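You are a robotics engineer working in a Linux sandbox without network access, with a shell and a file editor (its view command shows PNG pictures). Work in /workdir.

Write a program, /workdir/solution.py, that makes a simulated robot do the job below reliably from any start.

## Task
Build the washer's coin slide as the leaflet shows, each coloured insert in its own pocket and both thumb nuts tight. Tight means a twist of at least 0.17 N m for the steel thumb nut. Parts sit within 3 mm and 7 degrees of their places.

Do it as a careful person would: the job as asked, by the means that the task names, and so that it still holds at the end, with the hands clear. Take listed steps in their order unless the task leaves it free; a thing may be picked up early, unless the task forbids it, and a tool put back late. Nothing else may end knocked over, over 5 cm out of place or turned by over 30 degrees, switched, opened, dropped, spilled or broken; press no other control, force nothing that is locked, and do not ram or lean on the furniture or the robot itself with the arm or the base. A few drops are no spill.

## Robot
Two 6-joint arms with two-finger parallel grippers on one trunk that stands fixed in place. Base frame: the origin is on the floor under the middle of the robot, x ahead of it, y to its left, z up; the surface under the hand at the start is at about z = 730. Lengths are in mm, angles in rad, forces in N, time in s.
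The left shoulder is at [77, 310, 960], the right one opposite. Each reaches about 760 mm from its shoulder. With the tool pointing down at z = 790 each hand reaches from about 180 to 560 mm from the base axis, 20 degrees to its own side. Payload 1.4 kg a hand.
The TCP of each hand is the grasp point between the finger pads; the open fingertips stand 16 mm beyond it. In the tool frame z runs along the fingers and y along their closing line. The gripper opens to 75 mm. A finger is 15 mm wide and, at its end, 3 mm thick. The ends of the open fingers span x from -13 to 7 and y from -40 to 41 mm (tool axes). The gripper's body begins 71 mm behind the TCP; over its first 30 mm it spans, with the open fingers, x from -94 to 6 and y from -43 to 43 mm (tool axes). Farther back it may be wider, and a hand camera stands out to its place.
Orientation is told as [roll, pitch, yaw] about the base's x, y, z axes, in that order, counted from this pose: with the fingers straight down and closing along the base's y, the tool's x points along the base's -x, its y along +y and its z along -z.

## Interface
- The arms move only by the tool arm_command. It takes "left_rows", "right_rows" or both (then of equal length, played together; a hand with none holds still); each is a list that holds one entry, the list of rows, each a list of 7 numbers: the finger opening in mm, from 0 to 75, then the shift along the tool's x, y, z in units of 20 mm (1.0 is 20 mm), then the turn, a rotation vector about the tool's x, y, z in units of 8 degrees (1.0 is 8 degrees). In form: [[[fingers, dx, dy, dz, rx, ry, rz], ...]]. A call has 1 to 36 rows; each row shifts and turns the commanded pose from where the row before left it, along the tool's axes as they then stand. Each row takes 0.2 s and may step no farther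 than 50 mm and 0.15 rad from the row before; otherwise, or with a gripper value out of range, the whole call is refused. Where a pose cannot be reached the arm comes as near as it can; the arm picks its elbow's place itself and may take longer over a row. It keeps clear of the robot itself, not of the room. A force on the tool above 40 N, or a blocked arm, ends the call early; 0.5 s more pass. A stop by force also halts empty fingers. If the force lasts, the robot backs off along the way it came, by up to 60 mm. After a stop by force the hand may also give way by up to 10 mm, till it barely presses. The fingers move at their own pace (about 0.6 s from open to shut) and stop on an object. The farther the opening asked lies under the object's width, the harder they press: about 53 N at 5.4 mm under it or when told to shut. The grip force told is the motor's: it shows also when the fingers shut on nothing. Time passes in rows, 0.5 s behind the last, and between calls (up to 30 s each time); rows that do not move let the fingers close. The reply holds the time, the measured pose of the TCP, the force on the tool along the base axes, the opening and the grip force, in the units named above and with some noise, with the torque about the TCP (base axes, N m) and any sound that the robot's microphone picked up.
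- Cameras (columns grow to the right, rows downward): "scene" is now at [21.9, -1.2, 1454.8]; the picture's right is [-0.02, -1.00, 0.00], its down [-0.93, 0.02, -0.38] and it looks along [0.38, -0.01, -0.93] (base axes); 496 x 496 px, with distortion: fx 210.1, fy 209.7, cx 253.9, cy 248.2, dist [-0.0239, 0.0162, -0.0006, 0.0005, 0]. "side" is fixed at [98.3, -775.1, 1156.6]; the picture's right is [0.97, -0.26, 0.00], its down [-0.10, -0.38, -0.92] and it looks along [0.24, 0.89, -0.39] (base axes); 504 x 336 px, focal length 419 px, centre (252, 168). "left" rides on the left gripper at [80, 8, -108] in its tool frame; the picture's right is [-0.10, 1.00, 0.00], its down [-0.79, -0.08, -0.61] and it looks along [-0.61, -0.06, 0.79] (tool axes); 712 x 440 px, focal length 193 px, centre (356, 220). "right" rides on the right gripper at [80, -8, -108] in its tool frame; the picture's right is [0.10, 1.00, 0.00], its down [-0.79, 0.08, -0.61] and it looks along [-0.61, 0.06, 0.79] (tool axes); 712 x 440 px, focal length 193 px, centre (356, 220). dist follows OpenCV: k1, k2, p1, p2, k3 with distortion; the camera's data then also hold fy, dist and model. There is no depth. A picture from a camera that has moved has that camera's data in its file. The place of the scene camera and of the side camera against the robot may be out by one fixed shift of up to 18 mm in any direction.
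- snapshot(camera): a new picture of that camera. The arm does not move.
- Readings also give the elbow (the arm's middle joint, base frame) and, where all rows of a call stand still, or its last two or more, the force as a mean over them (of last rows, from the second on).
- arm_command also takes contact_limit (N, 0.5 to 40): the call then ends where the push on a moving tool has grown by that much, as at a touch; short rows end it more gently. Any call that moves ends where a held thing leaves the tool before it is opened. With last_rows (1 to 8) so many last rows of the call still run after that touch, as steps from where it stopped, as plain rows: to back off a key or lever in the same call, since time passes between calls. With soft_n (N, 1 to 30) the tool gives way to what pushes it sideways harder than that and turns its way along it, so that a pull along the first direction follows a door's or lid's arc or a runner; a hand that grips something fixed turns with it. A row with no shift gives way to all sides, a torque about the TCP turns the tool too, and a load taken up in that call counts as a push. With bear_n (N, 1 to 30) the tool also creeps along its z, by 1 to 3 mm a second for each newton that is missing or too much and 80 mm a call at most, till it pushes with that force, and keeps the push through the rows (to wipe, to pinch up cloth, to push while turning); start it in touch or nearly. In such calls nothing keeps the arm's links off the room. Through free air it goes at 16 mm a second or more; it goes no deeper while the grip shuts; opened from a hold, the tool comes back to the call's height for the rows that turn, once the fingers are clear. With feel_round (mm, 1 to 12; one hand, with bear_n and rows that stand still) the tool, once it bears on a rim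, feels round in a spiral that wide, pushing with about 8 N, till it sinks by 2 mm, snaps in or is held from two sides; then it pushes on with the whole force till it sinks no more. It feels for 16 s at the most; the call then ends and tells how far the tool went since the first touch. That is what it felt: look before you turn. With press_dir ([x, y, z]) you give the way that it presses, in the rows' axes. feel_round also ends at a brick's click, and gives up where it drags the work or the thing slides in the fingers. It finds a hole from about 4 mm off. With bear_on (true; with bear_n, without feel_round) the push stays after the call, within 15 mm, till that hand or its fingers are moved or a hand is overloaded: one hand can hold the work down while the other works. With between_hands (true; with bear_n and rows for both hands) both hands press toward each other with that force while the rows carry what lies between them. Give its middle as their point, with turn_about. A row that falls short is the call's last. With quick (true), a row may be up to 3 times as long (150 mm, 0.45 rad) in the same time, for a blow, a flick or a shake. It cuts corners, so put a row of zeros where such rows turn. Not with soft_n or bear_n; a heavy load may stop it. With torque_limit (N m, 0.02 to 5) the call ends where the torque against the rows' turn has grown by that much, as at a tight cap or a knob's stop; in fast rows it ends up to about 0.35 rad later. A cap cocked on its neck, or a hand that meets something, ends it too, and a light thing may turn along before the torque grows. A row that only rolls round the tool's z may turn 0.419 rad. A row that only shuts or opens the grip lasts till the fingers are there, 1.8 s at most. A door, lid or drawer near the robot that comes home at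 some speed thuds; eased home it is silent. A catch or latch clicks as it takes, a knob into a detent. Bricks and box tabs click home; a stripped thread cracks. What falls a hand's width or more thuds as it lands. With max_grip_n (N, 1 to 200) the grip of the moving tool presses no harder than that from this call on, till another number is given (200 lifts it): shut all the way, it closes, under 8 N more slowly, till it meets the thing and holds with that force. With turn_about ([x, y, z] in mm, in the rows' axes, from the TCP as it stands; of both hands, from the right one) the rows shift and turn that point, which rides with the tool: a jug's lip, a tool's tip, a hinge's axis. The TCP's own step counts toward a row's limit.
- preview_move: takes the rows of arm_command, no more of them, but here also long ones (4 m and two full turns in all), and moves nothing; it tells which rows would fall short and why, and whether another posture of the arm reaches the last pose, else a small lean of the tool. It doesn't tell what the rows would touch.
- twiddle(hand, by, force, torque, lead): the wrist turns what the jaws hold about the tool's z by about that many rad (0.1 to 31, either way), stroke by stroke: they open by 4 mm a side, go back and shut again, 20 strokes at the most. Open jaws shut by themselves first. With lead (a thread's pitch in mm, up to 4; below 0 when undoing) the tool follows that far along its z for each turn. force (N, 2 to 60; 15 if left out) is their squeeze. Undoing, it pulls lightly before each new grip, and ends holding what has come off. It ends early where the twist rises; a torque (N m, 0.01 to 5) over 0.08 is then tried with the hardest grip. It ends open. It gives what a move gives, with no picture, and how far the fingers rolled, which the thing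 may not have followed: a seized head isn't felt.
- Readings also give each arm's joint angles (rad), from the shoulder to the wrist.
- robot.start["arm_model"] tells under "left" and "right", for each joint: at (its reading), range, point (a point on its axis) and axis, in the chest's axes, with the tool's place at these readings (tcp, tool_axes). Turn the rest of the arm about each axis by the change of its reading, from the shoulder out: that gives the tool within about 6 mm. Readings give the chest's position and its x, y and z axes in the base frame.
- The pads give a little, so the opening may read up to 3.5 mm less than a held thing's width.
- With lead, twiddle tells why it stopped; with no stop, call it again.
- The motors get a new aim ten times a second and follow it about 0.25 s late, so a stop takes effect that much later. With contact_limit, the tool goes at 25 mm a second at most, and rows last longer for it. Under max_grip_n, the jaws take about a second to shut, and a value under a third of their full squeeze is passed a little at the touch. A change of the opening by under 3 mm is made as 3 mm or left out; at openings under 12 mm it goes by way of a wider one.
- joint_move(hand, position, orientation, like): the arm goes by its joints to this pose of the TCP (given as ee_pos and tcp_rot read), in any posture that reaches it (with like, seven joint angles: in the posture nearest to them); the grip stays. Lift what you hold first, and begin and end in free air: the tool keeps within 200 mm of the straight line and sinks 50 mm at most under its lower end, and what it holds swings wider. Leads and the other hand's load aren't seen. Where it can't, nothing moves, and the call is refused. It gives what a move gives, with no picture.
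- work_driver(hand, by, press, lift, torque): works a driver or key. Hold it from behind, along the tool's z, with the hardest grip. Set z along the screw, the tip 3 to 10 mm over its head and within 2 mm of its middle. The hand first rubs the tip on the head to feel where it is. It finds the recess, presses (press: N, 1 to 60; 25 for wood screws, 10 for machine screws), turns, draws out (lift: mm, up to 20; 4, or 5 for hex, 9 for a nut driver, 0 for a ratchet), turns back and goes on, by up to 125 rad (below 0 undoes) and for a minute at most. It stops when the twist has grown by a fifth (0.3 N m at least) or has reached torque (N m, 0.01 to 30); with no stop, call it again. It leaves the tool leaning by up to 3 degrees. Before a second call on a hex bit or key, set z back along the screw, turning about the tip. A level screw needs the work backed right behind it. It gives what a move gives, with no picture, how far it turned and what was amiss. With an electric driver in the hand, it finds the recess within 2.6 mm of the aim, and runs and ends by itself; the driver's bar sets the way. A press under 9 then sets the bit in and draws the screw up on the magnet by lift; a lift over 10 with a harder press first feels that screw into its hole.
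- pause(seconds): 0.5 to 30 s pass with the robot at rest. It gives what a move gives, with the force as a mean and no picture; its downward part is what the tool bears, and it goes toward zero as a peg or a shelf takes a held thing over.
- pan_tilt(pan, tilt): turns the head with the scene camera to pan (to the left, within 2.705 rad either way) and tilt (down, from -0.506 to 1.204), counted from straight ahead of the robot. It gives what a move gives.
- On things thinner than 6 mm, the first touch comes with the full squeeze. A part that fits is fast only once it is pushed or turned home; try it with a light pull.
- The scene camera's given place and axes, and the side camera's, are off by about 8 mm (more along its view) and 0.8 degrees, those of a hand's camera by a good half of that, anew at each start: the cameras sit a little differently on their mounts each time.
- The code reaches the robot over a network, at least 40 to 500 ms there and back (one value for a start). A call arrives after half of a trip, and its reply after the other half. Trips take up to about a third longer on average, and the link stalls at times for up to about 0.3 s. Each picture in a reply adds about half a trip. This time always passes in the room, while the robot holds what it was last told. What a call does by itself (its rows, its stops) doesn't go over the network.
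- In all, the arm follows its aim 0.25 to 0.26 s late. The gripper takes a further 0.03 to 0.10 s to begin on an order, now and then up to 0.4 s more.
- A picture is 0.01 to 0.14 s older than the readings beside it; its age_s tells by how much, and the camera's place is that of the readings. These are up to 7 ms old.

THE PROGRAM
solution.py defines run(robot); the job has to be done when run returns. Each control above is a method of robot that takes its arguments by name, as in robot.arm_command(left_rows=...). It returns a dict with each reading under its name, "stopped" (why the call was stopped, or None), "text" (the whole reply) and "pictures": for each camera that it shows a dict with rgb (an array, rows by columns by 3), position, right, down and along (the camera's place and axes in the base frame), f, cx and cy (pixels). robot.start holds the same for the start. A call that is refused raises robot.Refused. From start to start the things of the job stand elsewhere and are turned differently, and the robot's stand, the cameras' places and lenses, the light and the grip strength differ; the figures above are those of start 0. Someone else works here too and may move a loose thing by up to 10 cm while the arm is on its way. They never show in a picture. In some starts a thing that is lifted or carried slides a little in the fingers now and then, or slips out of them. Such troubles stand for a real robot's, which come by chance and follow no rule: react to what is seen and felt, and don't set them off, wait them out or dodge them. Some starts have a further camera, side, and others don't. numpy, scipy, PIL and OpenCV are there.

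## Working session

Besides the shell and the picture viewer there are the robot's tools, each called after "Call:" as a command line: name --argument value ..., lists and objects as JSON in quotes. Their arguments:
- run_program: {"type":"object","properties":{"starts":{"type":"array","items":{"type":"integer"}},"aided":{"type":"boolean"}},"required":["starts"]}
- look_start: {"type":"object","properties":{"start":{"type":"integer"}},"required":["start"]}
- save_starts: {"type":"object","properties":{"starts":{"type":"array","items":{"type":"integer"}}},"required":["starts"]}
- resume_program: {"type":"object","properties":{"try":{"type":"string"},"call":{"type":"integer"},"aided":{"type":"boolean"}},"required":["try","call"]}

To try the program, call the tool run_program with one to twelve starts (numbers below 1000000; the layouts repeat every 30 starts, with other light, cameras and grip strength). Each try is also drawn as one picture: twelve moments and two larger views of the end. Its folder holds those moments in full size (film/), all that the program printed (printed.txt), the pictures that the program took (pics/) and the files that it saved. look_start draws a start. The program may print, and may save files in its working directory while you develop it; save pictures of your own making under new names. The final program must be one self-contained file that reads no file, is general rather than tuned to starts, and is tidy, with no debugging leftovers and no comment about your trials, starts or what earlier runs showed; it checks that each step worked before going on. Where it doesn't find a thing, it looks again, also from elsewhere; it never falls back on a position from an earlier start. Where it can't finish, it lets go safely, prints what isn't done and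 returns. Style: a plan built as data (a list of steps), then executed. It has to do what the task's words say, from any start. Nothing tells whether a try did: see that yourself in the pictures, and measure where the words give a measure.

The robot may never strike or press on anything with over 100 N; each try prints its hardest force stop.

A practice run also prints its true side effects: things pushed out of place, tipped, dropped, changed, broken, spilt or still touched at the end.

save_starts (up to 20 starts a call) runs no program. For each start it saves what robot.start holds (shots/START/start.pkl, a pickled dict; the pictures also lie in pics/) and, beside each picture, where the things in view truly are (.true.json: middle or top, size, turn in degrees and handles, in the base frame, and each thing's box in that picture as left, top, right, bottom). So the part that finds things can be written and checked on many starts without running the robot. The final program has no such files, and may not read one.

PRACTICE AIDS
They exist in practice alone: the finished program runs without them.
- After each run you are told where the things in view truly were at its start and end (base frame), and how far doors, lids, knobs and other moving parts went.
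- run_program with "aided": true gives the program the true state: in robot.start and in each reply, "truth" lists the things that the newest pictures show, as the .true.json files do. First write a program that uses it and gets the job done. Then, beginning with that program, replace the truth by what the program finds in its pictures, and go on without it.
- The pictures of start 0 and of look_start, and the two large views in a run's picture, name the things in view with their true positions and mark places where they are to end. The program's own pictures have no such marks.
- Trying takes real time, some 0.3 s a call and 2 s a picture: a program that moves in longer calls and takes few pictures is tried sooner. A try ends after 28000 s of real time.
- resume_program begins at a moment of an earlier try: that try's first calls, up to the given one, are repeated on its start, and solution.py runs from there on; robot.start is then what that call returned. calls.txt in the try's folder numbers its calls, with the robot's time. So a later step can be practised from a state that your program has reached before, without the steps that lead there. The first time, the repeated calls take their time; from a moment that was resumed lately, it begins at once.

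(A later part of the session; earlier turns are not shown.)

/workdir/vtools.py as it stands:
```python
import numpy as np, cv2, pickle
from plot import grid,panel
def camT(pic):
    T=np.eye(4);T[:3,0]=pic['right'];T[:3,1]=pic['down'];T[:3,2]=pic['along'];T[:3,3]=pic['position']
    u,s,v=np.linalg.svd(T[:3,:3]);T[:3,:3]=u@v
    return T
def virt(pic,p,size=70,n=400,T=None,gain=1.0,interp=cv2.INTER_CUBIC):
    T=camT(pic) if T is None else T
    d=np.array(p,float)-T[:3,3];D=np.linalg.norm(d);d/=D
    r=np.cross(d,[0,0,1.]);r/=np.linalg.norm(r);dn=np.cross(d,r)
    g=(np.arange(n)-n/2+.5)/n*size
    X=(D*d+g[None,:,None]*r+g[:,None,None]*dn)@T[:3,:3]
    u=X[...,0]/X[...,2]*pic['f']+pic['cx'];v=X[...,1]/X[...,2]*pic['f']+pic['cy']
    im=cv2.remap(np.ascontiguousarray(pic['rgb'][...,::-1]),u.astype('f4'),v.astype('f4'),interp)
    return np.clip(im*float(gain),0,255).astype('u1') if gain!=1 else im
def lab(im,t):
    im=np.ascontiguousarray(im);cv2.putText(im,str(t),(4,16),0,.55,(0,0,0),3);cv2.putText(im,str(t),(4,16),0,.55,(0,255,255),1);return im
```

```bash
cd /workdir && ls && cat src/a_geom.py src/b_shape.py src/c_models.py
```

```text
ba0.pkl
ba1.py
ba2.py
f1.py
finger.pkl
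g0.pkl
g1.pkl
g2.pkl
g3.pkl
gauge.py
geo.py
h1.py
h2.py
hpar.pkl
kfit.pkl
kfit.py
kfit2.py
kfit3.py
kin.py
lib.py
match0.pkl
mont.py
o2.py
ortho.py
p1.py
p2.pkl
p2.py
p3.py
p4.py
p5.py
p6.py
pics
plot.py
reach1.py
rect_leaf.py
runs
shots
solution.py
src
start0
t1.py
tstat.py
v
views0.pkl
vtools.py
zoom.py
import copy
import math
from functools import lru_cache
from itertools import product

import numpy as np
import cv2
from scipy.spatial.transform import Rotation

# ---------------------------------------------------------------- poses

DEG = math.pi / 180
UP = np.array([0.0, 0.0, 1.0])
TOOL_DOWN = np.diag([-1.0, 1.0, -1.0])


def rot(vector):
    return cv2.Rodrigues(np.asarray(vector, float))[0]


def rotvec(matrix):
    return Rotation.from_matrix(matrix).as_rotvec()


def rx(a):
    return rot([a, 0, 0])


def ry(a):
    return rot([0, a, 0])


def rz(a):
    return rot([0, 0, a])


def pose(position=(0, 0, 0), turn=None):
    T = np.eye(4)
    T[:3, 3] = position
    if turn is not None:
        T[:3, :3] = turn
    return T


def inv(T):
    return pose(-T[:3, :3].T @ T[:3, 3], T[:3, :3].T)


def apply(T, points):
    return np.asarray(points, float) @ T[:3, :3].T + T[:3, 3]


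def nudged(T, twist, pivot):
    """T shifted by twist[:3] and turned by twist[3:] about the pivot."""
    turn = rot(twist[3:])
    return pose(turn @ (T[:3, 3] - pivot) + pivot + twist[:3], turn @ T[:3, :3])


def twist_between(T, T0, pivot):
    """The twist about the pivot that takes T0 to T."""
    D = T @ inv(T0)
    return np.r_[apply(D, pivot) - pivot, rotvec(D[:3, :3])]


def unit(v):
    v = np.asarray(v, float)
    return v / (np.linalg.norm(v, axis=-1, keepdims=True) + 1e-12)


def wrap(a):
    return (a + math.pi) % (2 * math.pi) - math.pi


def tool_turn(yaw, tilt=0.0):
    """Fingers down, closing level; they lean by tilt toward the heading yaw."""
    return rz(yaw) @ ry(-tilt) @ TOOL_DOWN


# ---------------------------------------------------------------- kinematics

SIDE = {"left": 1.0, "right": -1.0}
JOINT_LOW = np.array([-2.583, -1.536, 0.035, -1.536, 0.035, -2.059])
JOINT_HIGH = np.array([3.019, 2.059, 3.054, 1.536, 3.107, 2.059])
UPPER_ARM, FOREARM, FOREARM_BEND = 264.0, math.hypot(245, 60), math.atan2(60, 245)
WRIST, WRIST_TO_TCP = 74.0, np.array([44.0, 0.0, 166.2])


def chain(hand, q):
    """Tool pose, and a point and the axis of each joint, at the joint angles q."""
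    s = SIDE[hand]
    R = rz(-s * q[0])
    foot = np.array([60.0, 300.0 * s, 960.0])
    pitch_axis = R[:, 1]
    shoulder = foot + 20 * R[:, 0]
    elbow = shoulder + R @ ry(q[1]) @ [0, 0, UPPER_ARM]
    cuff = elbow + R @ ry(q[1] + q[2] - FOREARM_BEND) @ [0, 0, FOREARM]
    R = R @ ry(q[1] + q[2] + q[3])
    wrist = cuff + WRIST * R[:, 2]
    swing_axis = -s * R[:, 0]
    R = R @ rx(-s * q[4]) @ ry(q[5])
    roll_axis = R[:, 1]
    R = R @ rx(s * math.pi / 2)
    points = np.array([foot, shoulder, elbow, cuff, wrist, wrist])
    axes = np.array([[0, 0, -s], pitch_axis, pitch_axis, pitch_axis, swing_axis, roll_axis])
    return pose(wrist + R @ WRIST_TO_TCP, R), points, axes


def forward(hand, q):
    return chain(hand, q)[0]


def jacobian(hand, q):
    T, points, axes = chain(hand, q)
    return np.vstack([np.cross(axes, T[:3, 3] - points).T, axes.T])


def inverse(hand, T):
    """Joint angles for tool poses (..., 4, 4), and how far (rad) they stay inside the limits."""
    s = SIDE[hand]
    R = T[..., :3, :3]
    w = T[..., :3, 3] - R @ WRIST_TO_TCP - [60.0, 300.0 * s, 960.0]
    heading = np.arctan2(w[..., 1], w[..., 0])
    c, n = np.cos(heading)[..., None], np.sin(heading)[..., None]
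    out, side, up = c * R[..., 0, :] + n * R[..., 1, :], c * R[..., 1, :] - n * R[..., 0, :], R[..., 2, :]
    pitch = np.arctan2(out[..., 2], up[..., 2]) % (2 * math.pi)
    swing = np.arccos(np.clip(-s * side[..., 2], -1, 1))
    across = np.cos(pitch)[..., None] * out - np.sin(pitch)[..., None] * up
    roll = np.arctan2(s * across[..., 1], across[..., 0])
    a = np.hypot(w[..., 0], w[..., 1]) - 20 - WRIST * np.sin(pitch)
    b = w[..., 2] - WRIST * np.cos(pitch)
    cos_bend = (a * a + b * b - UPPER_ARM ** 2 - FOREARM ** 2) / (2 * UPPER_ARM * FOREARM)
    bend = np.arccos(np.clip(cos_bend, -1, 1))
    lift = np.arctan2(a, b) - np.arctan2(FOREARM * np.sin(bend), UPPER_ARM + FOREARM * np.cos(bend))
    elbow = bend + FOREARM_BEND
    q = np.stack([-s * heading, lift, elbow, pitch - lift - elbow, swing, roll], -1)
    room = np.minimum(q - JOINT_LOW, JOINT_HIGH - q).min(-1)
    stretch = np.where(cos_bend < 1, bend - 0.2, -0.2 - (cos_bend - 1))
    return q, np.minimum(room, stretch)


# ---------------------------------------------------------------- shapes and their edges

FACES = 12


def rectangle(x0, x1, y0, y1):
    return np.array([[x0, y0], [x1, y0], [x1, y1], [x0, y1]], float)


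def circle(x, y, radius, count):
    a = (np.arange(count) + 0.5) * 2 * math.pi / count
    return np.c_[x + radius * np.cos(a), y + radius * np.sin(a)]


def raised(outline, z):
    return np.c_[outline, np.full(len(outline), z)]


class Shape:
    """A rigid thing made of convex solids, with points sampled along the edges that a camera sees.

    A row of edges holds: point, tangent, length of edge per point, depth of its recess, two face normals."""

    def __init__(self, spacing):
        self.spacing = spacing
        self.solids = []
        self.edges = np.zeros((0, 14))
        self.posts = np.zeros((0, 6))

    def steps(self, length, least=1):
        count = max(least, int(length / self.spacing + 0.77))
        return (np.arange(count)[:, None] + 0.5) / count

    def line(self, a, b, normal, other):
        length = np.linalg.norm(b - a)
        t = self.steps(length)
        rest = np.r_[(b - a) / length, length / len(t), 0, normal, other]
        self.edges = np.vstack([self.edges, np.c_[a + t * (b - a), np.tile(rest, (len(t), 1))]])

    def solid(self, low, high, edges=("low", "high", "side")):
        """The convex solid between two outlines."""
        corners, count = np.vstack([low, high]), len(low)
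        middle = corners.mean(0)
        cap = np.cross(low[1] - low[0], low[2] - low[1])
        normals = unit(np.vstack([np.cross(np.roll(low, -1, 0) - low, high - low), cap, cap]))
        points = np.vstack([low, low[0], high[0]])
        normals *= np.sign(((points - middle) * normals).sum(1))[:, None]
        planes = np.c_[normals, -(normals * points).sum(1)]
        self.solids.append((planes, corners, middle, np.linalg.norm(corners - middle, axis=1).max()))
        for i, j in zip(range(count), np.roll(range(count), -1)):
            if "low" in edges:
                self.line(low[i], low[j], normals[i], normals[count])
            if "high" in edges:
                self.line(high[i], high[j], normals[i], normals[count + 1])
            if "side" in edges:
                self.line(low[j], high[j], normals[i], normals[j])
        return self

    def box(self, x0, x1, y0, y1, z0, z1, chamfer=0.0, **options):
        """A box, whose foot may be chamfered."""
        outline, c = rectangle(x0, x1, y0, y1), chamfer
        if c:
            self.solid(raised(rectangle(x0 + c, x1 - c, y0 + c, y1 - c), z0), raised(outline, z0 + c),
                       ("low", "side"))
        return self.solid(raised(outline, z0 + c), raised(outline, z1), **options)

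    def rim(self, x0, x1, y0, y1, z):
        """The outline of a pocket or a label in a level face."""
        points = raised(rectangle(x0, x1, y0, y1), z)
        for a, b in zip(points, np.roll(points, -1, 0)):
            self.line(a, b, UP, UP)
        return self

    def ring(self, x, y, radius, z, facing=1.0, outer=False, recess=0.0):
        count = len(self.steps(2 * math.pi * radius, 12))
        out, normal = raised(circle(0, 0, 1, count), 0), np.tile(facing * UP, (count, 1))
        sizes = np.tile([2 * math.pi * radius / count, recess], (count, 1))
        rows = np.c_[[x, y, z] + radius * out, np.cross(UP, out), sizes, normal, out if outer else normal]
        self.edges = np.vstack([self.edges, rows])
        return self

    def post(self, x, y, radius, z0, z1):
        """An upright cylinder."""
        outline = circle(x, y, radius, FACES)
        self.solid(raised(outline, z0), raised(outline, z1), ())
        t = self.steps(z1 - z0).ravel()
        rows = [[x, y, z0 + s * (z1 - z0), radius, side, (z1 - z0) / len(t)] for s in t for side in (-1, 1)]
        self.posts = np.vstack([self.posts, rows])
        return self.ring(x, y, radius, z0, -1, outer=True).ring(x, y, radius, z1, 1, outer=True)

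    def corners(self):
        return np.vstack([solid[1] for solid in self.solids])

    def seen_from(self, eye):
        """Point, tangent and length of each bit of edge that the shape shows to the eye."""
        e, p = self.edges, self.posts
        to_eye = unit(eye - e[:, :3])
        e = e[np.maximum((to_eye * e[:, 8:11]).sum(1), (to_eye * e[:, 11:14]).sum(1)) > 0.05]
        away = eye[:2] - p[:, :2]
        ratio = np.minimum(p[:, 3] / (np.hypot(*away.T) + 1e-9), 1)
        a = np.arctan2(away[:, 1], away[:, 0]) + p[:, 4] * np.arccos(ratio)
        flanks = np.c_[p[:, :3] + p[:, 3:4] * np.c_[np.cos(a), np.sin(a), 0 * a],
                       np.tile(UP, (len(p), 1)), p[:, 5]][ratio < 0.8]
        tested = np.vstack([e[:, :3] + e[:, 7:8] * e[:, 8:11], flanks[:, :3]])
        return np.vstack([e[:, :7], flanks])[~self.hides(tested, eye, -0.25)]

    def hides(self, points, eye, grow):
        """Which of the points lie behind or inside the shape, seen from the eye."""
        hidden = np.zeros(len(points), bool)
        rays = points - eye
        lengths = (rays * rays).sum(1) + 1e-9
        for planes, _, middle, reach in self.solids:
            offset = middle - eye
            along = rays @ offset
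            share = np.clip(along / lengths, 0, 1)
            gap = offset @ offset - share * (2 * along - share * lengths)
            near = np.flatnonzero(gap < (reach + 2 * max(grow, 0)) ** 2)
            if len(near):
                a = points[near] @ planes[:, :3].T + planes[:, 3] - grow
                b = planes[:, :3] @ eye + planes[:, 3] - grow
                t = a / np.where(a == b, 1e-9, a - b)
                enter = np.where(a > 0, np.where(b < 0, t, 2), 0).max(1)
                leave = np.where((a <= 0) & (b > 0), t, 1).min(1)
                hidden[near[enter < leave]] = True
        return hidden

    def holds(self, points, grow):
        """Which of the points (..., 3) lie inside the shape."""
        return np.any([(points @ planes[:, :3].T + planes[:, 3]).max(-1) < grow
                       for planes, _, _, _ in self.solids], 0)


# ---------------------------------------------------------------- the work place
# The work frame has its origin on the board, midway between the two studs; x points away from the robot.

BOARD_HEIGHT = 740.0
TABLE_Z, FLOOR_Z = -10.0, 20.0
BOARD = (-230.0, 110.0, -355.0, 305.0)
TABLE = (-257.0, 460.0, -620.0, 580.0)
PLINTH = (-62.0, 62.0, -139.0, 109.0)
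HOUSING = (-49.0, 49.0, -126.0, 100.6)
PINS = [(38.6, 30.0), (38.6, -30.0), (-38.6, 30.0), (-38.6, -30.0)]
STUDS = [(40.0, 0.0), (-40.0, 0.0)]
PILLAR_TOP, STUD_TOP = 46.4, 63.3
HOLDER = (-121.8, -290.3)


def fixture_shape():
    """The board with its wooden rests, and the housing on its green plinth."""
    shape = Shape(6.0).box(*BOARD, TABLE_Z, 0).rim(-225.1, -211.0, -85.2, 35.0, 0)
    shape.spacing = 3.5
    for y in (-210.2, -290.2):
        shape.box(-69.6, 49.8, y - 18.8, y + 18.8, 0, 7.8)
        for x in (-60, -10, 40):
            shape.rim(x - 4.8, x + 4.8, y - 13.8, y + 13.8, 7.8)
    shape.box(HOLDER[0] - 9.1, HOLDER[0] + 9.1, HOLDER[1] - 28.1, HOLDER[1] + 28.1, 0, 11.6)
    for x0, x1, y in ((-195, -105, 141.8), (-195, -105, 239.8), (-200, -133.2, 33.0), (-200, -133.2, -107.1)):
        shape.box(x0, x1, y - 3.8, y + 3.8, 0, 7.6)
    shape.box(*PLINTH, 0, 7.9).rim(-60.3, -51.0, -50.2, 20.1, 7.9).box(*HOUSING, 7.9, FLOOR_Z)
    shape.box(-49, 49, 92.4, 100.6, FLOOR_Z, 46.0).box(-6.2, 6.2, 21.7, 33.3, FLOOR_Z, 28.8)
    for side in (-1, 1):
        shape.box(*sorted((side * 30.4, side * 36.6)), -126.0, -51.4, FLOOR_Z, 29.0)
    shape.spacing = 2.5
    for x, y in PINS:
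        shape.post(x, y, 2.9, FLOOR_Z, 45.0)
    for x, y in STUDS:
        shape.post(x, y, 6.85, FLOOR_Z, PILLAR_TOP).post(x, y, 2.9, PILLAR_TOP, STUD_TOP)
    for x, y in product((-29.1, -9.2, 9.2, 29.1), (52.0, 86.1)):
        shape.box(x - 1.3, x + 1.3, y - 3, y + 3, FLOOR_Z, 27.0)
    for x, y in product((-44.0, -24.0), (143.0, 177.0, 228.0, 262.0)):
        shape.box(x - 1.3, x + 1.3, y - 3, y + 3, 0, 7.3)
    return shape


FIXTURE = fixture_shape()

# ---------------------------------------------------------------- the gripper

# Along a finger: z, x of its back edge, x of its front face, thickness.
FINGER = np.array([[16, -5.0, 5.9, 2.7], [12, -9.2, 5.8, 3.5], [4, -16.3, 6.0, 4.9], [-6, -23.7, 5.5, 7.0],
                   [-18, -36.0, 6.2, 10.2], [-32, -57.0, 6.2, 16.2], [-44, -77.0, 6.0, 21.7],
                   [-54, -92.0, 7.0, 24.2], [-71, -94.0, 7.0, 25.0]])
FULL_OPENING = 75.0
CAMERA_MOUNT = {"left": pose([80.92, 8.28, -107.58], rot([-0.4969, -0.5476, 1.6012])),
                "right": pose([79.86, -7.46, -107.56], rot([-0.5341, -0.4838, 1.4144]))}


def finger_section(row, side, opening):
    z, back, front, thickness = row
    return raised(rectangle(back, front, side * opening / 2, side * (opening / 2 + thickness)), z)


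@lru_cache(maxsize=None)
def gripper_shape(opening):
    """What the gripper hides from its camera, with the outline of its fingers as edges."""
    shape = Shape(2.0).box(-94, 10, -48, 48, -101, -60, edges=()).box(-84, -4, -38, 38, -220, -101, edges=())
    for side in (-1, 1):
        sections = [finger_section(row, side, opening) for row in FINGER]
        for low, high in zip(sections, sections[1:]):
            shape.solid(low, high, ())
        outline = [s[2] for s in sections[6::-1]] + [sections[0][1]]
        outline += [s[0] for s in sections[:5]] if opening > 40 else []
        for a, b in zip(outline, outline[1:]):
            shape.line(a, b, unit([1, 0, -1]), unit([1, 0, -1]))
    return shape


@lru_cache(maxsize=None)
def gripper_points(opening):
    """Points over the gripper and its camera: x, y, z and the level of the terrain that each has to clear."""
    points = []
    for z in (16, 12, 8, 3, -3, -10, -19, -30, -42, -54, -68):
        back, front, thickness = (np.interp(-z, -FINGER[:, 0], FINGER[:, k]) for k in (1, 2, 3))
        level = 0 if z > -15 else 1
        across = np.linspace(back - 1, front + 0.5, 2 + int((front - back) / (7 + 8 * level)))
        for x, y, side in product(across, (0.8, thickness), (-1, 1)):
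            points.append([x, side * (opening / 2 + y), z, level])
    for x, y, z in product((-94, -69, -44, -19, 6), (-43, -15, 15, 43), (-71, -101)):
        points.append([x, y, z, 2])
    for (x, y), z in product(circle(-44, 0, 40, 8), (-130, -165, -200)):
        points.append([x, y, z, 2])
    for x, y, z in product((70, 87, 104), (-20, 0, 20), (-100, -130)):
        points.append([x + (4 if z < -110 else 0), y, z + (x > 100) * -8, 2])
    points += [[x, 0, -120, 2] for x in (25, 48)]
    return np.array(points)


# ---------------------------------------------------------------- heights, for keeping clear of things

GROUND_CORNER, GROUND_CELLS = np.array([-720.0, -800.0]), (1200, 1600)
SIDE_MARGINS, HEIGHT_MARGINS = (1, 4, 10), np.array([0.8, 3.0, 6.0])


def cells(points):
    i = np.clip((points[..., 0] - GROUND_CORNER[0]).astype(np.int32), 0, GROUND_CELLS[0] - 1)
    return i, np.clip((points[..., 1] - GROUND_CORNER[1]).astype(np.int32), 0, GROUND_CELLS[1] - 1)


def stamp(heights, shape, T):
    """Raises a map of heights (1 mm cells) to the top of the shape."""
    for planes, corners, _, _ in shape.solids:
        corners, planes = apply(T, corners), planes @ inv(T)
        (i0, j0), (i1, j1) = cells(corners.min(0) - 1), cells(corners.max(0) + 2)
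        x = (np.arange(i0, i1) + GROUND_CORNER[0] + 0.5)[:, None].astype(np.float32)
        y = (np.arange(j0, j1) + GROUND_CORNER[1] + 0.5)[None, :].astype(np.float32)
        top, bottom = np.full((i1 - i0, j1 - j0), corners[:, 2].max(), np.float32), corners[:, 2].min()
        for a, b, c, d in planes:
            level = -(a * x + b * y + d - 0.3 * math.hypot(a, b)) / (c if abs(c) > 1e-4 else 1e-4)
            top, bottom = (top, np.maximum(bottom, level)) if c <= -1e-4 else (np.minimum(top, level), bottom)
        patch = heights[i0:i1, j0:j1]
        np.maximum(patch, np.where(top >= bottom, top, TABLE_Z), out=patch, casting="unsafe")
    return heights


def height_map(bodies, start=None):
    heights = np.full(GROUND_CELLS, TABLE_Z, np.float32) if start is None else start.copy()
    for shape, T in bodies:
        stamp(heights, shape, T)
    return heights


class Terrain:
    """A map of heights, widened by a few margins."""

    def __init__(self, heights):
        self.heights = heights
        self.levels = np.stack([cv2.dilate(heights, cv2.getStructuringElement(cv2.MORPH_ELLIPSE, (2 * m + 1,) * 2))
                                for m in SIDE_MARGINS])

    def depth(self, poses, points, wider=0):
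        """How far the points, carried by each of the poses, would have to rise to be clear."""
        poses, own = poses.astype(np.float32), points[:, 3].astype(int)
        placed = points[:, :3].astype(np.float32) @ poses[..., :3, :3].swapaxes(-1, -2) + poses[..., None, :3, 3]
        i, j = cells(placed)
        return (self.levels[np.minimum(own + wider, 2), i, j] + HEIGHT_MARGINS[own] - placed[..., 2]).max(-1)


def deck_shape():
    """The robot's own deck, mast and shoulders, in the base frame."""
    shape = Shape(50.0).box(-160, 155, -445, 445, 700, 852, edges=()).box(-160, 60, -70, 70, 700, 1400, edges=())
    for y in (-300, 300):
        shape.box(-20, 125, y - 65, y + 65, 700, 1000, edges=())
    return shape


def leaflet_shape():
    """The leaning sheet; its frame stands on the table, under the middle of its lower edge."""
    outline = rectangle(-2, 170, -212, 212)
    return Shape(50.0).solid(raised(outline, 0), raised(rectangle(148, 170, -212, 212), 268), ())


DECK, LEAFLET = deck_shape(), leaflet_shape()
```

```bash
cd /workdir && cat src/d_vision.py lib.py t1.py src/x_dev.py
```

```text
# ---------------------------------------------------------------- pictures

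class Picture:
    """A picture with the pose of its camera: as told by the robot, and as worked out in the work frame."""

    def __init__(self, data):
        self.rgb = np.ascontiguousarray(data["rgb"])
        self.focal = np.array([data["f"], data.get("fy", data["f"])], float)
        self.centre = np.array([data["cx"], data["cy"]]) - 0.5
        self.distortion = data.get("dist")
        u, _, v = np.linalg.svd(np.column_stack([data["right"], data["down"], data["along"]]))
        self.told = pose(data["position"], u @ v)
        self.pose = self.told
        self.free = np.ones(self.rgb.shape[:2], np.uint8)

    def pixels(self, local):
        """Where points given in the camera's own axes show."""
        flat = local[..., :2] / np.maximum(local[..., 2:], 1.0)
        if self.distortion is not None:
            r2 = np.minimum((flat * flat).sum(-1, keepdims=True), 3.0)
            flat = flat * (1 + self.distortion[0] * r2 + self.distortion[1] * r2 * r2)
        return flat * self.focal + self.centre

    def project(self, points):
        return self.pixels((points - self.pose[:3, 3]) @ self.pose[:3, :3])

    def shows(self, pixels):
        return pick(self.free, pixels, cv2.INTER_NEAREST) > 0

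    def mask(self, shape, T, margin):
        """Rules out the part of the picture that a shape, at T in the camera's axes, fills."""
        self.free = np.zeros_like(self.free)
        self.free[3:-3, 3:-3] = 1
        for _, corners, middle, _ in shape.solids:
            outline = cv2.convexHull(np.round(self.pixels(front_of(apply(T, corners)))).astype(np.int32))
            cv2.fillConvexPoly(self.free, outline, 0)
            cv2.polylines(self.free, [outline], True, 0, 2 * margin + 1)


def front_of(local, nearest=8.0):
    """Corners of a convex solid, cut off just before the camera's plane."""
    ahead, behind = local[local[:, 2] >= nearest], local[local[:, 2] < nearest]
    cuts = [a + (b - a) * (a[2] - nearest) / (a[2] - b[2]) for a in ahead for b in behind]
    return np.vstack([ahead] + cuts)


def pick(image, pixels, interpolation=cv2.INTER_LINEAR):
    """The image's values at pixels (..., 2); zero outside it."""
    flat = np.asarray(pixels, np.float32).reshape(-1, 2)
    padded = np.zeros((len(flat) // 256 + 1, 256, 2), np.float32)
    padded.reshape(-1, 2)[:len(flat)] = flat
    values = np.concatenate([cv2.remap(image, padded[i:i + 16384], None, interpolation)
                             for i in range(0, len(padded), 16384)])
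    return values.reshape((-1,) + image.shape[2:])[:len(flat)].reshape(np.shape(pixels)[:-1] + image.shape[2:])


class Outline:
    """The bits of a body's edges that one picture shows."""

    def __init__(self, picture, shape, T, others=(), reach=np.inf):
        eye = picture.pose[:3, 3]
        rows = shape.seen_from(apply(inv(T), eye))
        points = apply(T, rows[:, :3])
        keep = picture.shows(picture.project(points)) & (np.linalg.norm(points - eye, axis=1) < reach)
        for other, place in others:
            back = inv(place)
            keep[keep] = ~other.hides(apply(back, points[keep]), apply(back, eye), 0.7)
        self.picture, self.rows, self.share = picture, rows[keep], keep.mean()

    def measure(self, T, pivot, spread):
        """Looks for the edges near where they should be.

        Gives the pixels that each bit moves per unit of a twist of the body, how far off it is, its weight,
        and the length of edge that it stands for."""
        picture, camera = self.picture, self.picture.pose
        points = apply(T, self.rows[:, :3])
        local = (points - camera[:3, 3]) @ camera[:3, :3]
        pixels = picture.pixels(local)
        along = (picture.pixels(local + 0.1 * self.rows[:, 3:6] @ T[:3, :3].T @ camera[:3, :3]) - pixels) * 10
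        extent = np.minimum(1.0, np.linalg.norm(along, axis=1) * self.rows[:, 6] / 2.5)
        along = unit(along)
        normal = np.c_[-along[:, 1], along[:, 0]]
        offset, strength = nearest_edge(picture.rgb, pixels, normal, along, spread)
        depth = np.maximum(local[:, 2:], 1.0)
        slope = np.c_[normal, -(normal * local[:, :2]).sum(1, keepdims=True) / depth] * picture.focal[0] / depth
        slope = slope @ camera[:3, :3].T
        weight = extent * np.minimum(strength / 20, 1) / (1 + (offset / (1.5 * spread)) ** 2) ** 2
        return np.c_[slope, np.cross(points - pivot, slope)], offset, weight, extent


def nearest_edge(rgb, pixels, normal, along, spread):
    """Offset along the normal, and strength, of the likeliest step in colour near each pixel."""
    reach = math.ceil(max(2.5, 2.5 * spread))
    offsets = np.arange(-reach - 1, reach + 1.1, 0.5)
    line = pixels[:, None] + offsets[:, None] * normal[:, None]
    profile = sum(pick(rgb, line + s * along[:, None], cv2.INTER_CUBIC).astype(np.float32) for s in (-0.9, 0, 0.9))
    step = np.linalg.norm(profile[:, 2:] - profile[:, :-2], axis=2) / 3
    middle, offsets = step[:, 1:-1], offsets[2:-2]
    peak = (middle > step[:, 2:]) & (middle >= step[:, :-2]) & (middle > 5)
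    score = peak * np.sqrt(middle) * np.exp(-0.5 * (offsets / (1.3 * spread)) ** 2)
    rows, best = np.arange(len(pixels)), score.argmax(1)
    a, b, c = step[rows, best], step[rows, best + 1], step[rows, best + 2]
    found = score[rows, best] > 0
    return found * (offsets[best] + 0.25 * (a - c) / np.minimum(a - 2 * b + c, -1e-6)), found * b


EDGE_NOISE = 0.9


def edge_equations(sightings, pivot, spread):
    """Normal equations of a twist that all the (outline, pose) pairs share, and the share of edge that fits."""
    J, offset, weight, extent = (np.concatenate(x) for x in
                                 zip(*(outline.measure(T, pivot, spread) for outline, T in sightings)))
    weighted = J.T * weight / max(EDGE_NOISE, spread) ** 2
    return weighted @ J, weighted @ offset, weight.sum() / (extent.sum() + 1e-9)


def spreads(widest):
    """Search widths in pixels, narrowing from the widest."""
    return [s for s in (8, 6, 4.5, 3.3, 2.4, 1.7, 1.2) if s <= widest] + [0.9, 0.6, 0.6]


def align_camera(picture, bodies, others, doubt):
    """Moves the picture's camera so that the bodies' edges fit; doubt is the covariance of its present pose."""
    start, pivot, prior = picture.pose, picture.pose[:3, 3].copy(), np.linalg.inv(doubt)
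    widest = 2 * picture.focal[0] * math.sqrt(np.trace(doubt[:3, :3]) / 200 ** 2 + np.trace(doubt[3:, 3:]))
    for k, spread in enumerate(spreads(max(widest, 1.7))):
        if k == 0 or (k % 3 == 0 and spread > 1):
            sightings = [(Outline(picture, shape, T, others + [b for b in bodies if b[0] is not shape], 480), T)
                         for shape, T in bodies]
        H, b, fit = edge_equations(sightings, pivot, spread)
        step = np.linalg.solve(H + prior, -b - prior @ twist_between(picture.pose, start, pivot))
        picture.pose = nudged(picture.pose, step, pivot)
    return H, -b - H @ step, fit


def climb(score, spread, rounds=14, count=300):
    """Random search for the vector that scores best, from zero, first within about the given spread."""
    random = np.random.default_rng(0)
    mean, root = np.zeros(len(spread)), np.diag(spread)
    for _ in range(rounds):
        tried = mean + random.standard_normal((count, len(spread))) @ root.T
        scores = score(tried)
        elite = tried[np.argsort(-scores)[:count // 8]]
        root = np.linalg.cholesky(0.75 * np.cov(elite.T) + 0.25 * root @ root.T)
        mean = elite.mean(0)
    return mean, scores.max()


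def twisted(points, twists, pivot):
    """The points under each of the twists."""
    turns = Rotation.from_rotvec(twists[:, 3:]).as_matrix().astype(np.float32)
    return (points - pivot).astype(np.float32) @ turns.swapaxes(1, 2) + (pivot + twists[:, None, :3]).astype(np.float32)


# ---------------------------------------------------------------- finding the board

def inside(points, bounds, margin=0.0):
    x, y = points[..., 0], points[..., 1]
    return (x > bounds[0] + margin) & (x < bounds[1] - margin) & (y > bounds[2] + margin) & (y < bounds[3] - margin)


def board_pattern():
    """Points on the table, the board and the housing, with how warm and how green each should look."""
    coarse = np.array(list(product(np.arange(-251, 160, 17.0), np.arange(-436, 390, 17.0), [0.0])))
    fine = np.array(list(product(np.arange(-75, 76, 10.0), np.arange(-152, 125, 10.0), [7.9])))
    points = np.vstack([coarse[~inside(coarse, PLINTH, -15)], fine])
    board, plinth, steel = inside(points, BOARD), inside(points, PLINTH), inside(points, HOUSING)
    points[:, 2] = np.select([steel, plinth, board], [FLOOR_Z, 7.9, 0], TABLE_Z)
    return points, np.c_[board & ~plinth, plinth & ~steel].astype(np.float32)


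def match_board(picture, twists):
    """How well the colours of the board's pattern, under each twist of the work frame, agree with the picture."""
    if not hasattr(picture, "tints"):
        r, g, b = np.log(cv2.GaussianBlur(picture.rgb.astype(np.float32), (0, 0), 1.5) + 12).transpose(2, 0, 1)
        picture.tints = np.dstack([r - b, np.maximum(g - r - np.median(g - r), 0), picture.free.astype(np.float32)])
    points, expected = board_pattern()
    seen = pick(picture.tints, picture.project(twisted(points, twists, np.zeros(3))))
    weight = seen[..., 2:] / (seen[..., 2:].sum(1, keepdims=True) + 1e-6)
    a, b = (x - (weight * x).sum(1, keepdims=True) for x in (seen[..., :2], expected))
    agreement = (weight * a * b).sum(1) / np.sqrt((weight * a * a).sum(1) * (weight * b * b).sum(1) + 1e-9)
    return agreement @ [0.7, 0.3] * np.minimum(seen[..., 2].mean(1) * 5, 1)


def locate_board(picture):
    """Pose of the work frame in the base frame, from the head's picture, and how well it agrees."""
    picture.pose = pose([-480, 0, -BOARD_HEIGHT]) @ picture.told
    grid = np.array(list(product(range(-200, 201, 25), range(-350, 351, 25), [0], [0], [0], (-0.2, 0, 0.2))), float)
    best = grid[np.concatenate([match_board(picture, part) for part in np.array_split(grid, 6)]).argmax()]
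    level = np.eye(6)[[0, 1, 5]]
    step, agreement = climb(lambda v: match_board(picture, best + v @ level), [15, 15, 0.08], 8, 120)
    return pose([480, 0, BOARD_HEIGHT]) @ nudged(np.eye(4), best + step @ level, np.zeros(3)), agreement


def rough_camera_pose(picture, doubt):
    """Brings a hand camera's pose near enough for the edges to be fitted."""
    start, root = picture.pose, np.linalg.cholesky(doubt)
    lever = np.eye(6)
    lever[:3, 3:] = np.cross(np.eye(3), -start[:3, 3]).T

    def score(v):
        return match_board(picture, -v @ (lever @ root).T) - 0.001 * (v * v).sum(1)

    best, agreement = climb(score, np.ones(6), 16, 200)
    picture.pose = inv(nudged(np.eye(4), -lever @ root @ best, np.zeros(3))) @ start
    return agreement


def locate_fingers(pictures, mount, opening):
    """Where the camera truly sits on the gripper, from the still outline of the fingers in several pictures."""
    blend = copy.copy(pictures[0])
    grey = np.mean([p.rgb.mean(2) for p in pictures], 0)
    blend.rgb = np.repeat(np.sqrt(255 * grey).astype(np.uint8)[..., None], 3, 2)
    blend.pose, blend.free = mount, np.ones_like(blend.free)
    outline = Outline(blend, gripper_shape(opening), np.eye(4))
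    outline.rows = gripper_shape(opening).edges[:, :7]
    points, pivot = outline.rows[:, :3], mount[:3, 3]
    along = unit(blend.project(points + outline.rows[:, 3:6]) - blend.project(points))
    outward = np.c_[along[:, 1], -along[:, 0]] * -np.sign(points[:, 1:2])
    tips = np.where(points[:, 2] > 11, 3.0, 1.0)
    spread, found = np.r_[[5.0] * 3, [0.008] * 3], np.zeros(6)
    for blur, share in ((3.0, 1.0), (1.0, 0.3)):
        image = cv2.GaussianBlur(np.log(grey + 5).astype(np.float32), (0, 0), blur)

        def score(v):
            pixels = blend.project(twisted(points, -found - v, pivot))
            contrast = pick(image, pixels + blur * outward) - pick(image, pixels - blur * outward)
            return contrast @ tips / tips.sum() - 0.002 * (((found + v) / spread) ** 2).sum(1)

        found = found + climb(score, share * spread)[0]
    blend.pose, prior = nudged(mount, found, pivot), np.diag(spread ** -2)
    for width in spreads(1.2):
        H, b, fit = edge_equations([(outline, np.eye(4))], pivot, width)
        step = np.linalg.solve(H + prior, -b - prior @ twist_between(blend.pose, mount, pivot))
        blend.pose = nudged(blend.pose, step, pivot)
    return twist_between(blend.pose, mount, pivot), H, fit
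import glob,pickle,json,time,sys,os
for f in sorted(glob.glob('/workdir/src/[a-w]_*.py')): exec(compile(open(f).read(),f,'exec'))
from vtools import lab,grid,panel
np.set_printoptions(precision=2,suppress=True,linewidth=200)
def truth0(s): return json.load(open(glob.glob(f'/workdir/shots/{s}/pics/*scene*.true.json')[0]))['things']
def true_fixture(th):
    p=[t for t in th if t['name']=='price plate'][0];R=rz((p['yaw']+90)*DEG)
    return pose(np.r_[p['centre'][:2],740]-R@[*HOLDER,0],R)
def zoomed(pic,bodies,p,size,n=400,gain=1.,cols=((255,0,255),(0,255,0),(255,255,0),(0,0,255))):
    T=pic.pose;d=np.array(p,float)-T[:3,3];D=np.linalg.norm(d);d/=D;r=unit(np.cross(d,[0,0,1.]));dn=np.cross(d,r)
    g=(np.arange(n)-n/2+.5)/n*size;X=T[:3,3]+D*d+g[None,:,None]*r+g[:,None,None]*dn
    im=np.ascontiguousarray(np.clip(pick(pic.rgb,pic.project(X),cv2.INTER_CUBIC)[...,::-1]*gain,0,255).astype('u1'))
    for k,(s,F) in enumerate(bodies):
        Y=apply(F,Outline(pic,s,F,[b for j,b in enumerate(bodies) if j!=k]).rows[:,:3])-T[:3,3]
        for a,b in np.c_[Y@r,Y@dn]/np.maximum(Y@d,1)[:,None]*D/size*n+n/2-.5:
            if 0<a<n and 0<b<n: cv2.circle(im,(int(a*8),int(b*8)),8,cols[k%len(cols)],-1,cv2.LINE_AA,3)
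    return im
def whole(pic,bodies,s=1.):
    im=np.ascontiguousarray(pic.rgb[...,::-1]).copy();im[pic.free==0]=im[pic.free==0]//2+60;im=cv2.resize(im,None,fx=s,fy=s,interpolation=cv2.INTER_CUBIC)
    for sh,F in bodies:
        for a,b in (pic.project(apply(F,Outline(pic,sh,F).rows[:,:3]))+.5)*s-.5: cv2.circle(im,(int(a*8),int(b*8)),4,(255,0,255),-1,cv2.LINE_AA,3)
    return im
from lib import *
for s in range(30):
    st=pickle.load(open(f'shots/{s}/start.pkl','rb'));t=time.time();p=Picture(st['pictures']['scene']);B,ag=locate_board(p);t=time.time()-t
    F=true_fixture(truth0(s));e=twist_between(B,F,F[:3,3]);o=''
    for h in SIDE:
        tw,H,fit=locate_fingers([Picture(st['pictures'][h])],CAMERA_MOUNT[h],75.);o+=' %s %s %.2f'%(tw[:3].round(1),(tw[3:]/DEG).round(1),fit)
    print(s,e[:2].round(),round(e[5]/DEG,1),'%.2f %.1fs'%(ag,t),o)

import pickle, time
BAND=np.array([[0.008,-0.008],[0.028,-0.032],[0.008,-0.026],[0.022,-0.017],[0.016,-0.016],[0.016,-0.016]])
CAMP={h:np.array([80,8*SIDE[h],-108.]) for h in SIDE}
class Dev:
    def __init__(s,robot):
        s.r=robot; s.log=[]; s.last=robot.start; s.cmd={}; s.w={h:75 for h in SIDE}
        for h in SIDE:
            T=forward(h,s.q(h)); T[2,3]+=5
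            s.last=robot.joint_move(hand=h,position=list(map(float,T[:3,3])),orientation=list(map(float,Rotation.from_matrix(T[:3,:3]@TOOL_DOWN).as_euler('xyz'))))
            s.cmd[h]=inverse(h,T)[0]
    def q(s,h): return np.array(s.last[h+'_joint angles'])[[0,1,3,4,5,6]]
    def send(s,h,qs,**kw):
        rows=[];T0=forward(h,s.cmd[h])
        for q in qs:
            T=forward(h,q);D=inv(T0)@T;T0=T
            rows.append([s.w[h]]+list(map(float,D[:3,3]/20))+list(map(float,rotvec(D[:3,:3])/(8*DEG))))
        for i in range(0,len(rows),36):
            s.last=s.r.arm_command(**{h+'_rows':[rows[i:i+36]]},**kw)
            bad=[v for k,v in s.last.items() if 'out of reach' in k] or s.last['stopped']
            if bad:
                print('STOP',bad); T=forward(h,s.q(h)); T[:3,3]+=[10,0,10]
                s.last=s.r.joint_move(hand=h,position=list(map(float,T[:3,3])),orientation=list(map(float,Rotation.from_matrix(T[:3,:3]@TOOL_DOWN).as_euler('xyz'))))
                s.cmd[h]=inverse(h,T)[0]; return
        s.cmd[h]=np.array(qs[-1])
    def go(s,h,q,still=2):
        d=q-s.q(h); qc=q+np.where(d>0,BAND[:,0],BAND[:,1])*np.clip(np.abs(d)/0.004,0,1)
        q0=s.cmd[h]; n=1
        while True:
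            Q=[q0+(qc-q0)*k/n for k in range(n+1)];T=[forward(h,x) for x in Q]
            if all(np.linalg.norm(a[:3,3]-b[:3,3])<35 and np.linalg.norm(rotvec(a[:3,:3].T@b[:3,:3]))<0.12 for a,b in zip(T,T[1:])): break
            n+=1
        s.send(h,Q[1:]+[qc]*still)
    def goT(s,h,T,still=2):
        q,room=inverse(h,T)
        if room<0.03: return False
        s.go(h,q,still); return True
    def snap(s,h,tag):
        r=s.r.snapshot(camera=h)
        s.log.append(dict(tag=tag,cam=h,pic=r['pictures'][h],truth=r.get('truth'),cmd=dict(s.cmd),rd={k:v for k,v in s.last.items() if k not in('text','pictures','truth')}))
    def view(s,h,p,yaw,tilt,z,tag,ang=32):
        R=tool_turn(yaw,tilt); c=R@CAMP[h]; hz=z+c[2]-p[2]; a=tilt+(37.5-ang)*DEG
        cam=np.array(p)-hz*math.tan(a)*np.array([math.cos(yaw),math.sin(yaw),0]); cam[2]=z+c[2]
        T=pose(cam-c,R)
        if T[0,3]>640 or cam[0]<185: return False
        if s.goT(h,T): s.snap(h,tag); return True
        return False
    def save(s): pickle.dump(s.log,open('log.pkl','wb'))
def radial(h,p): return math.atan2(p[1]-300*SIDE[h],p[0]-60)
```

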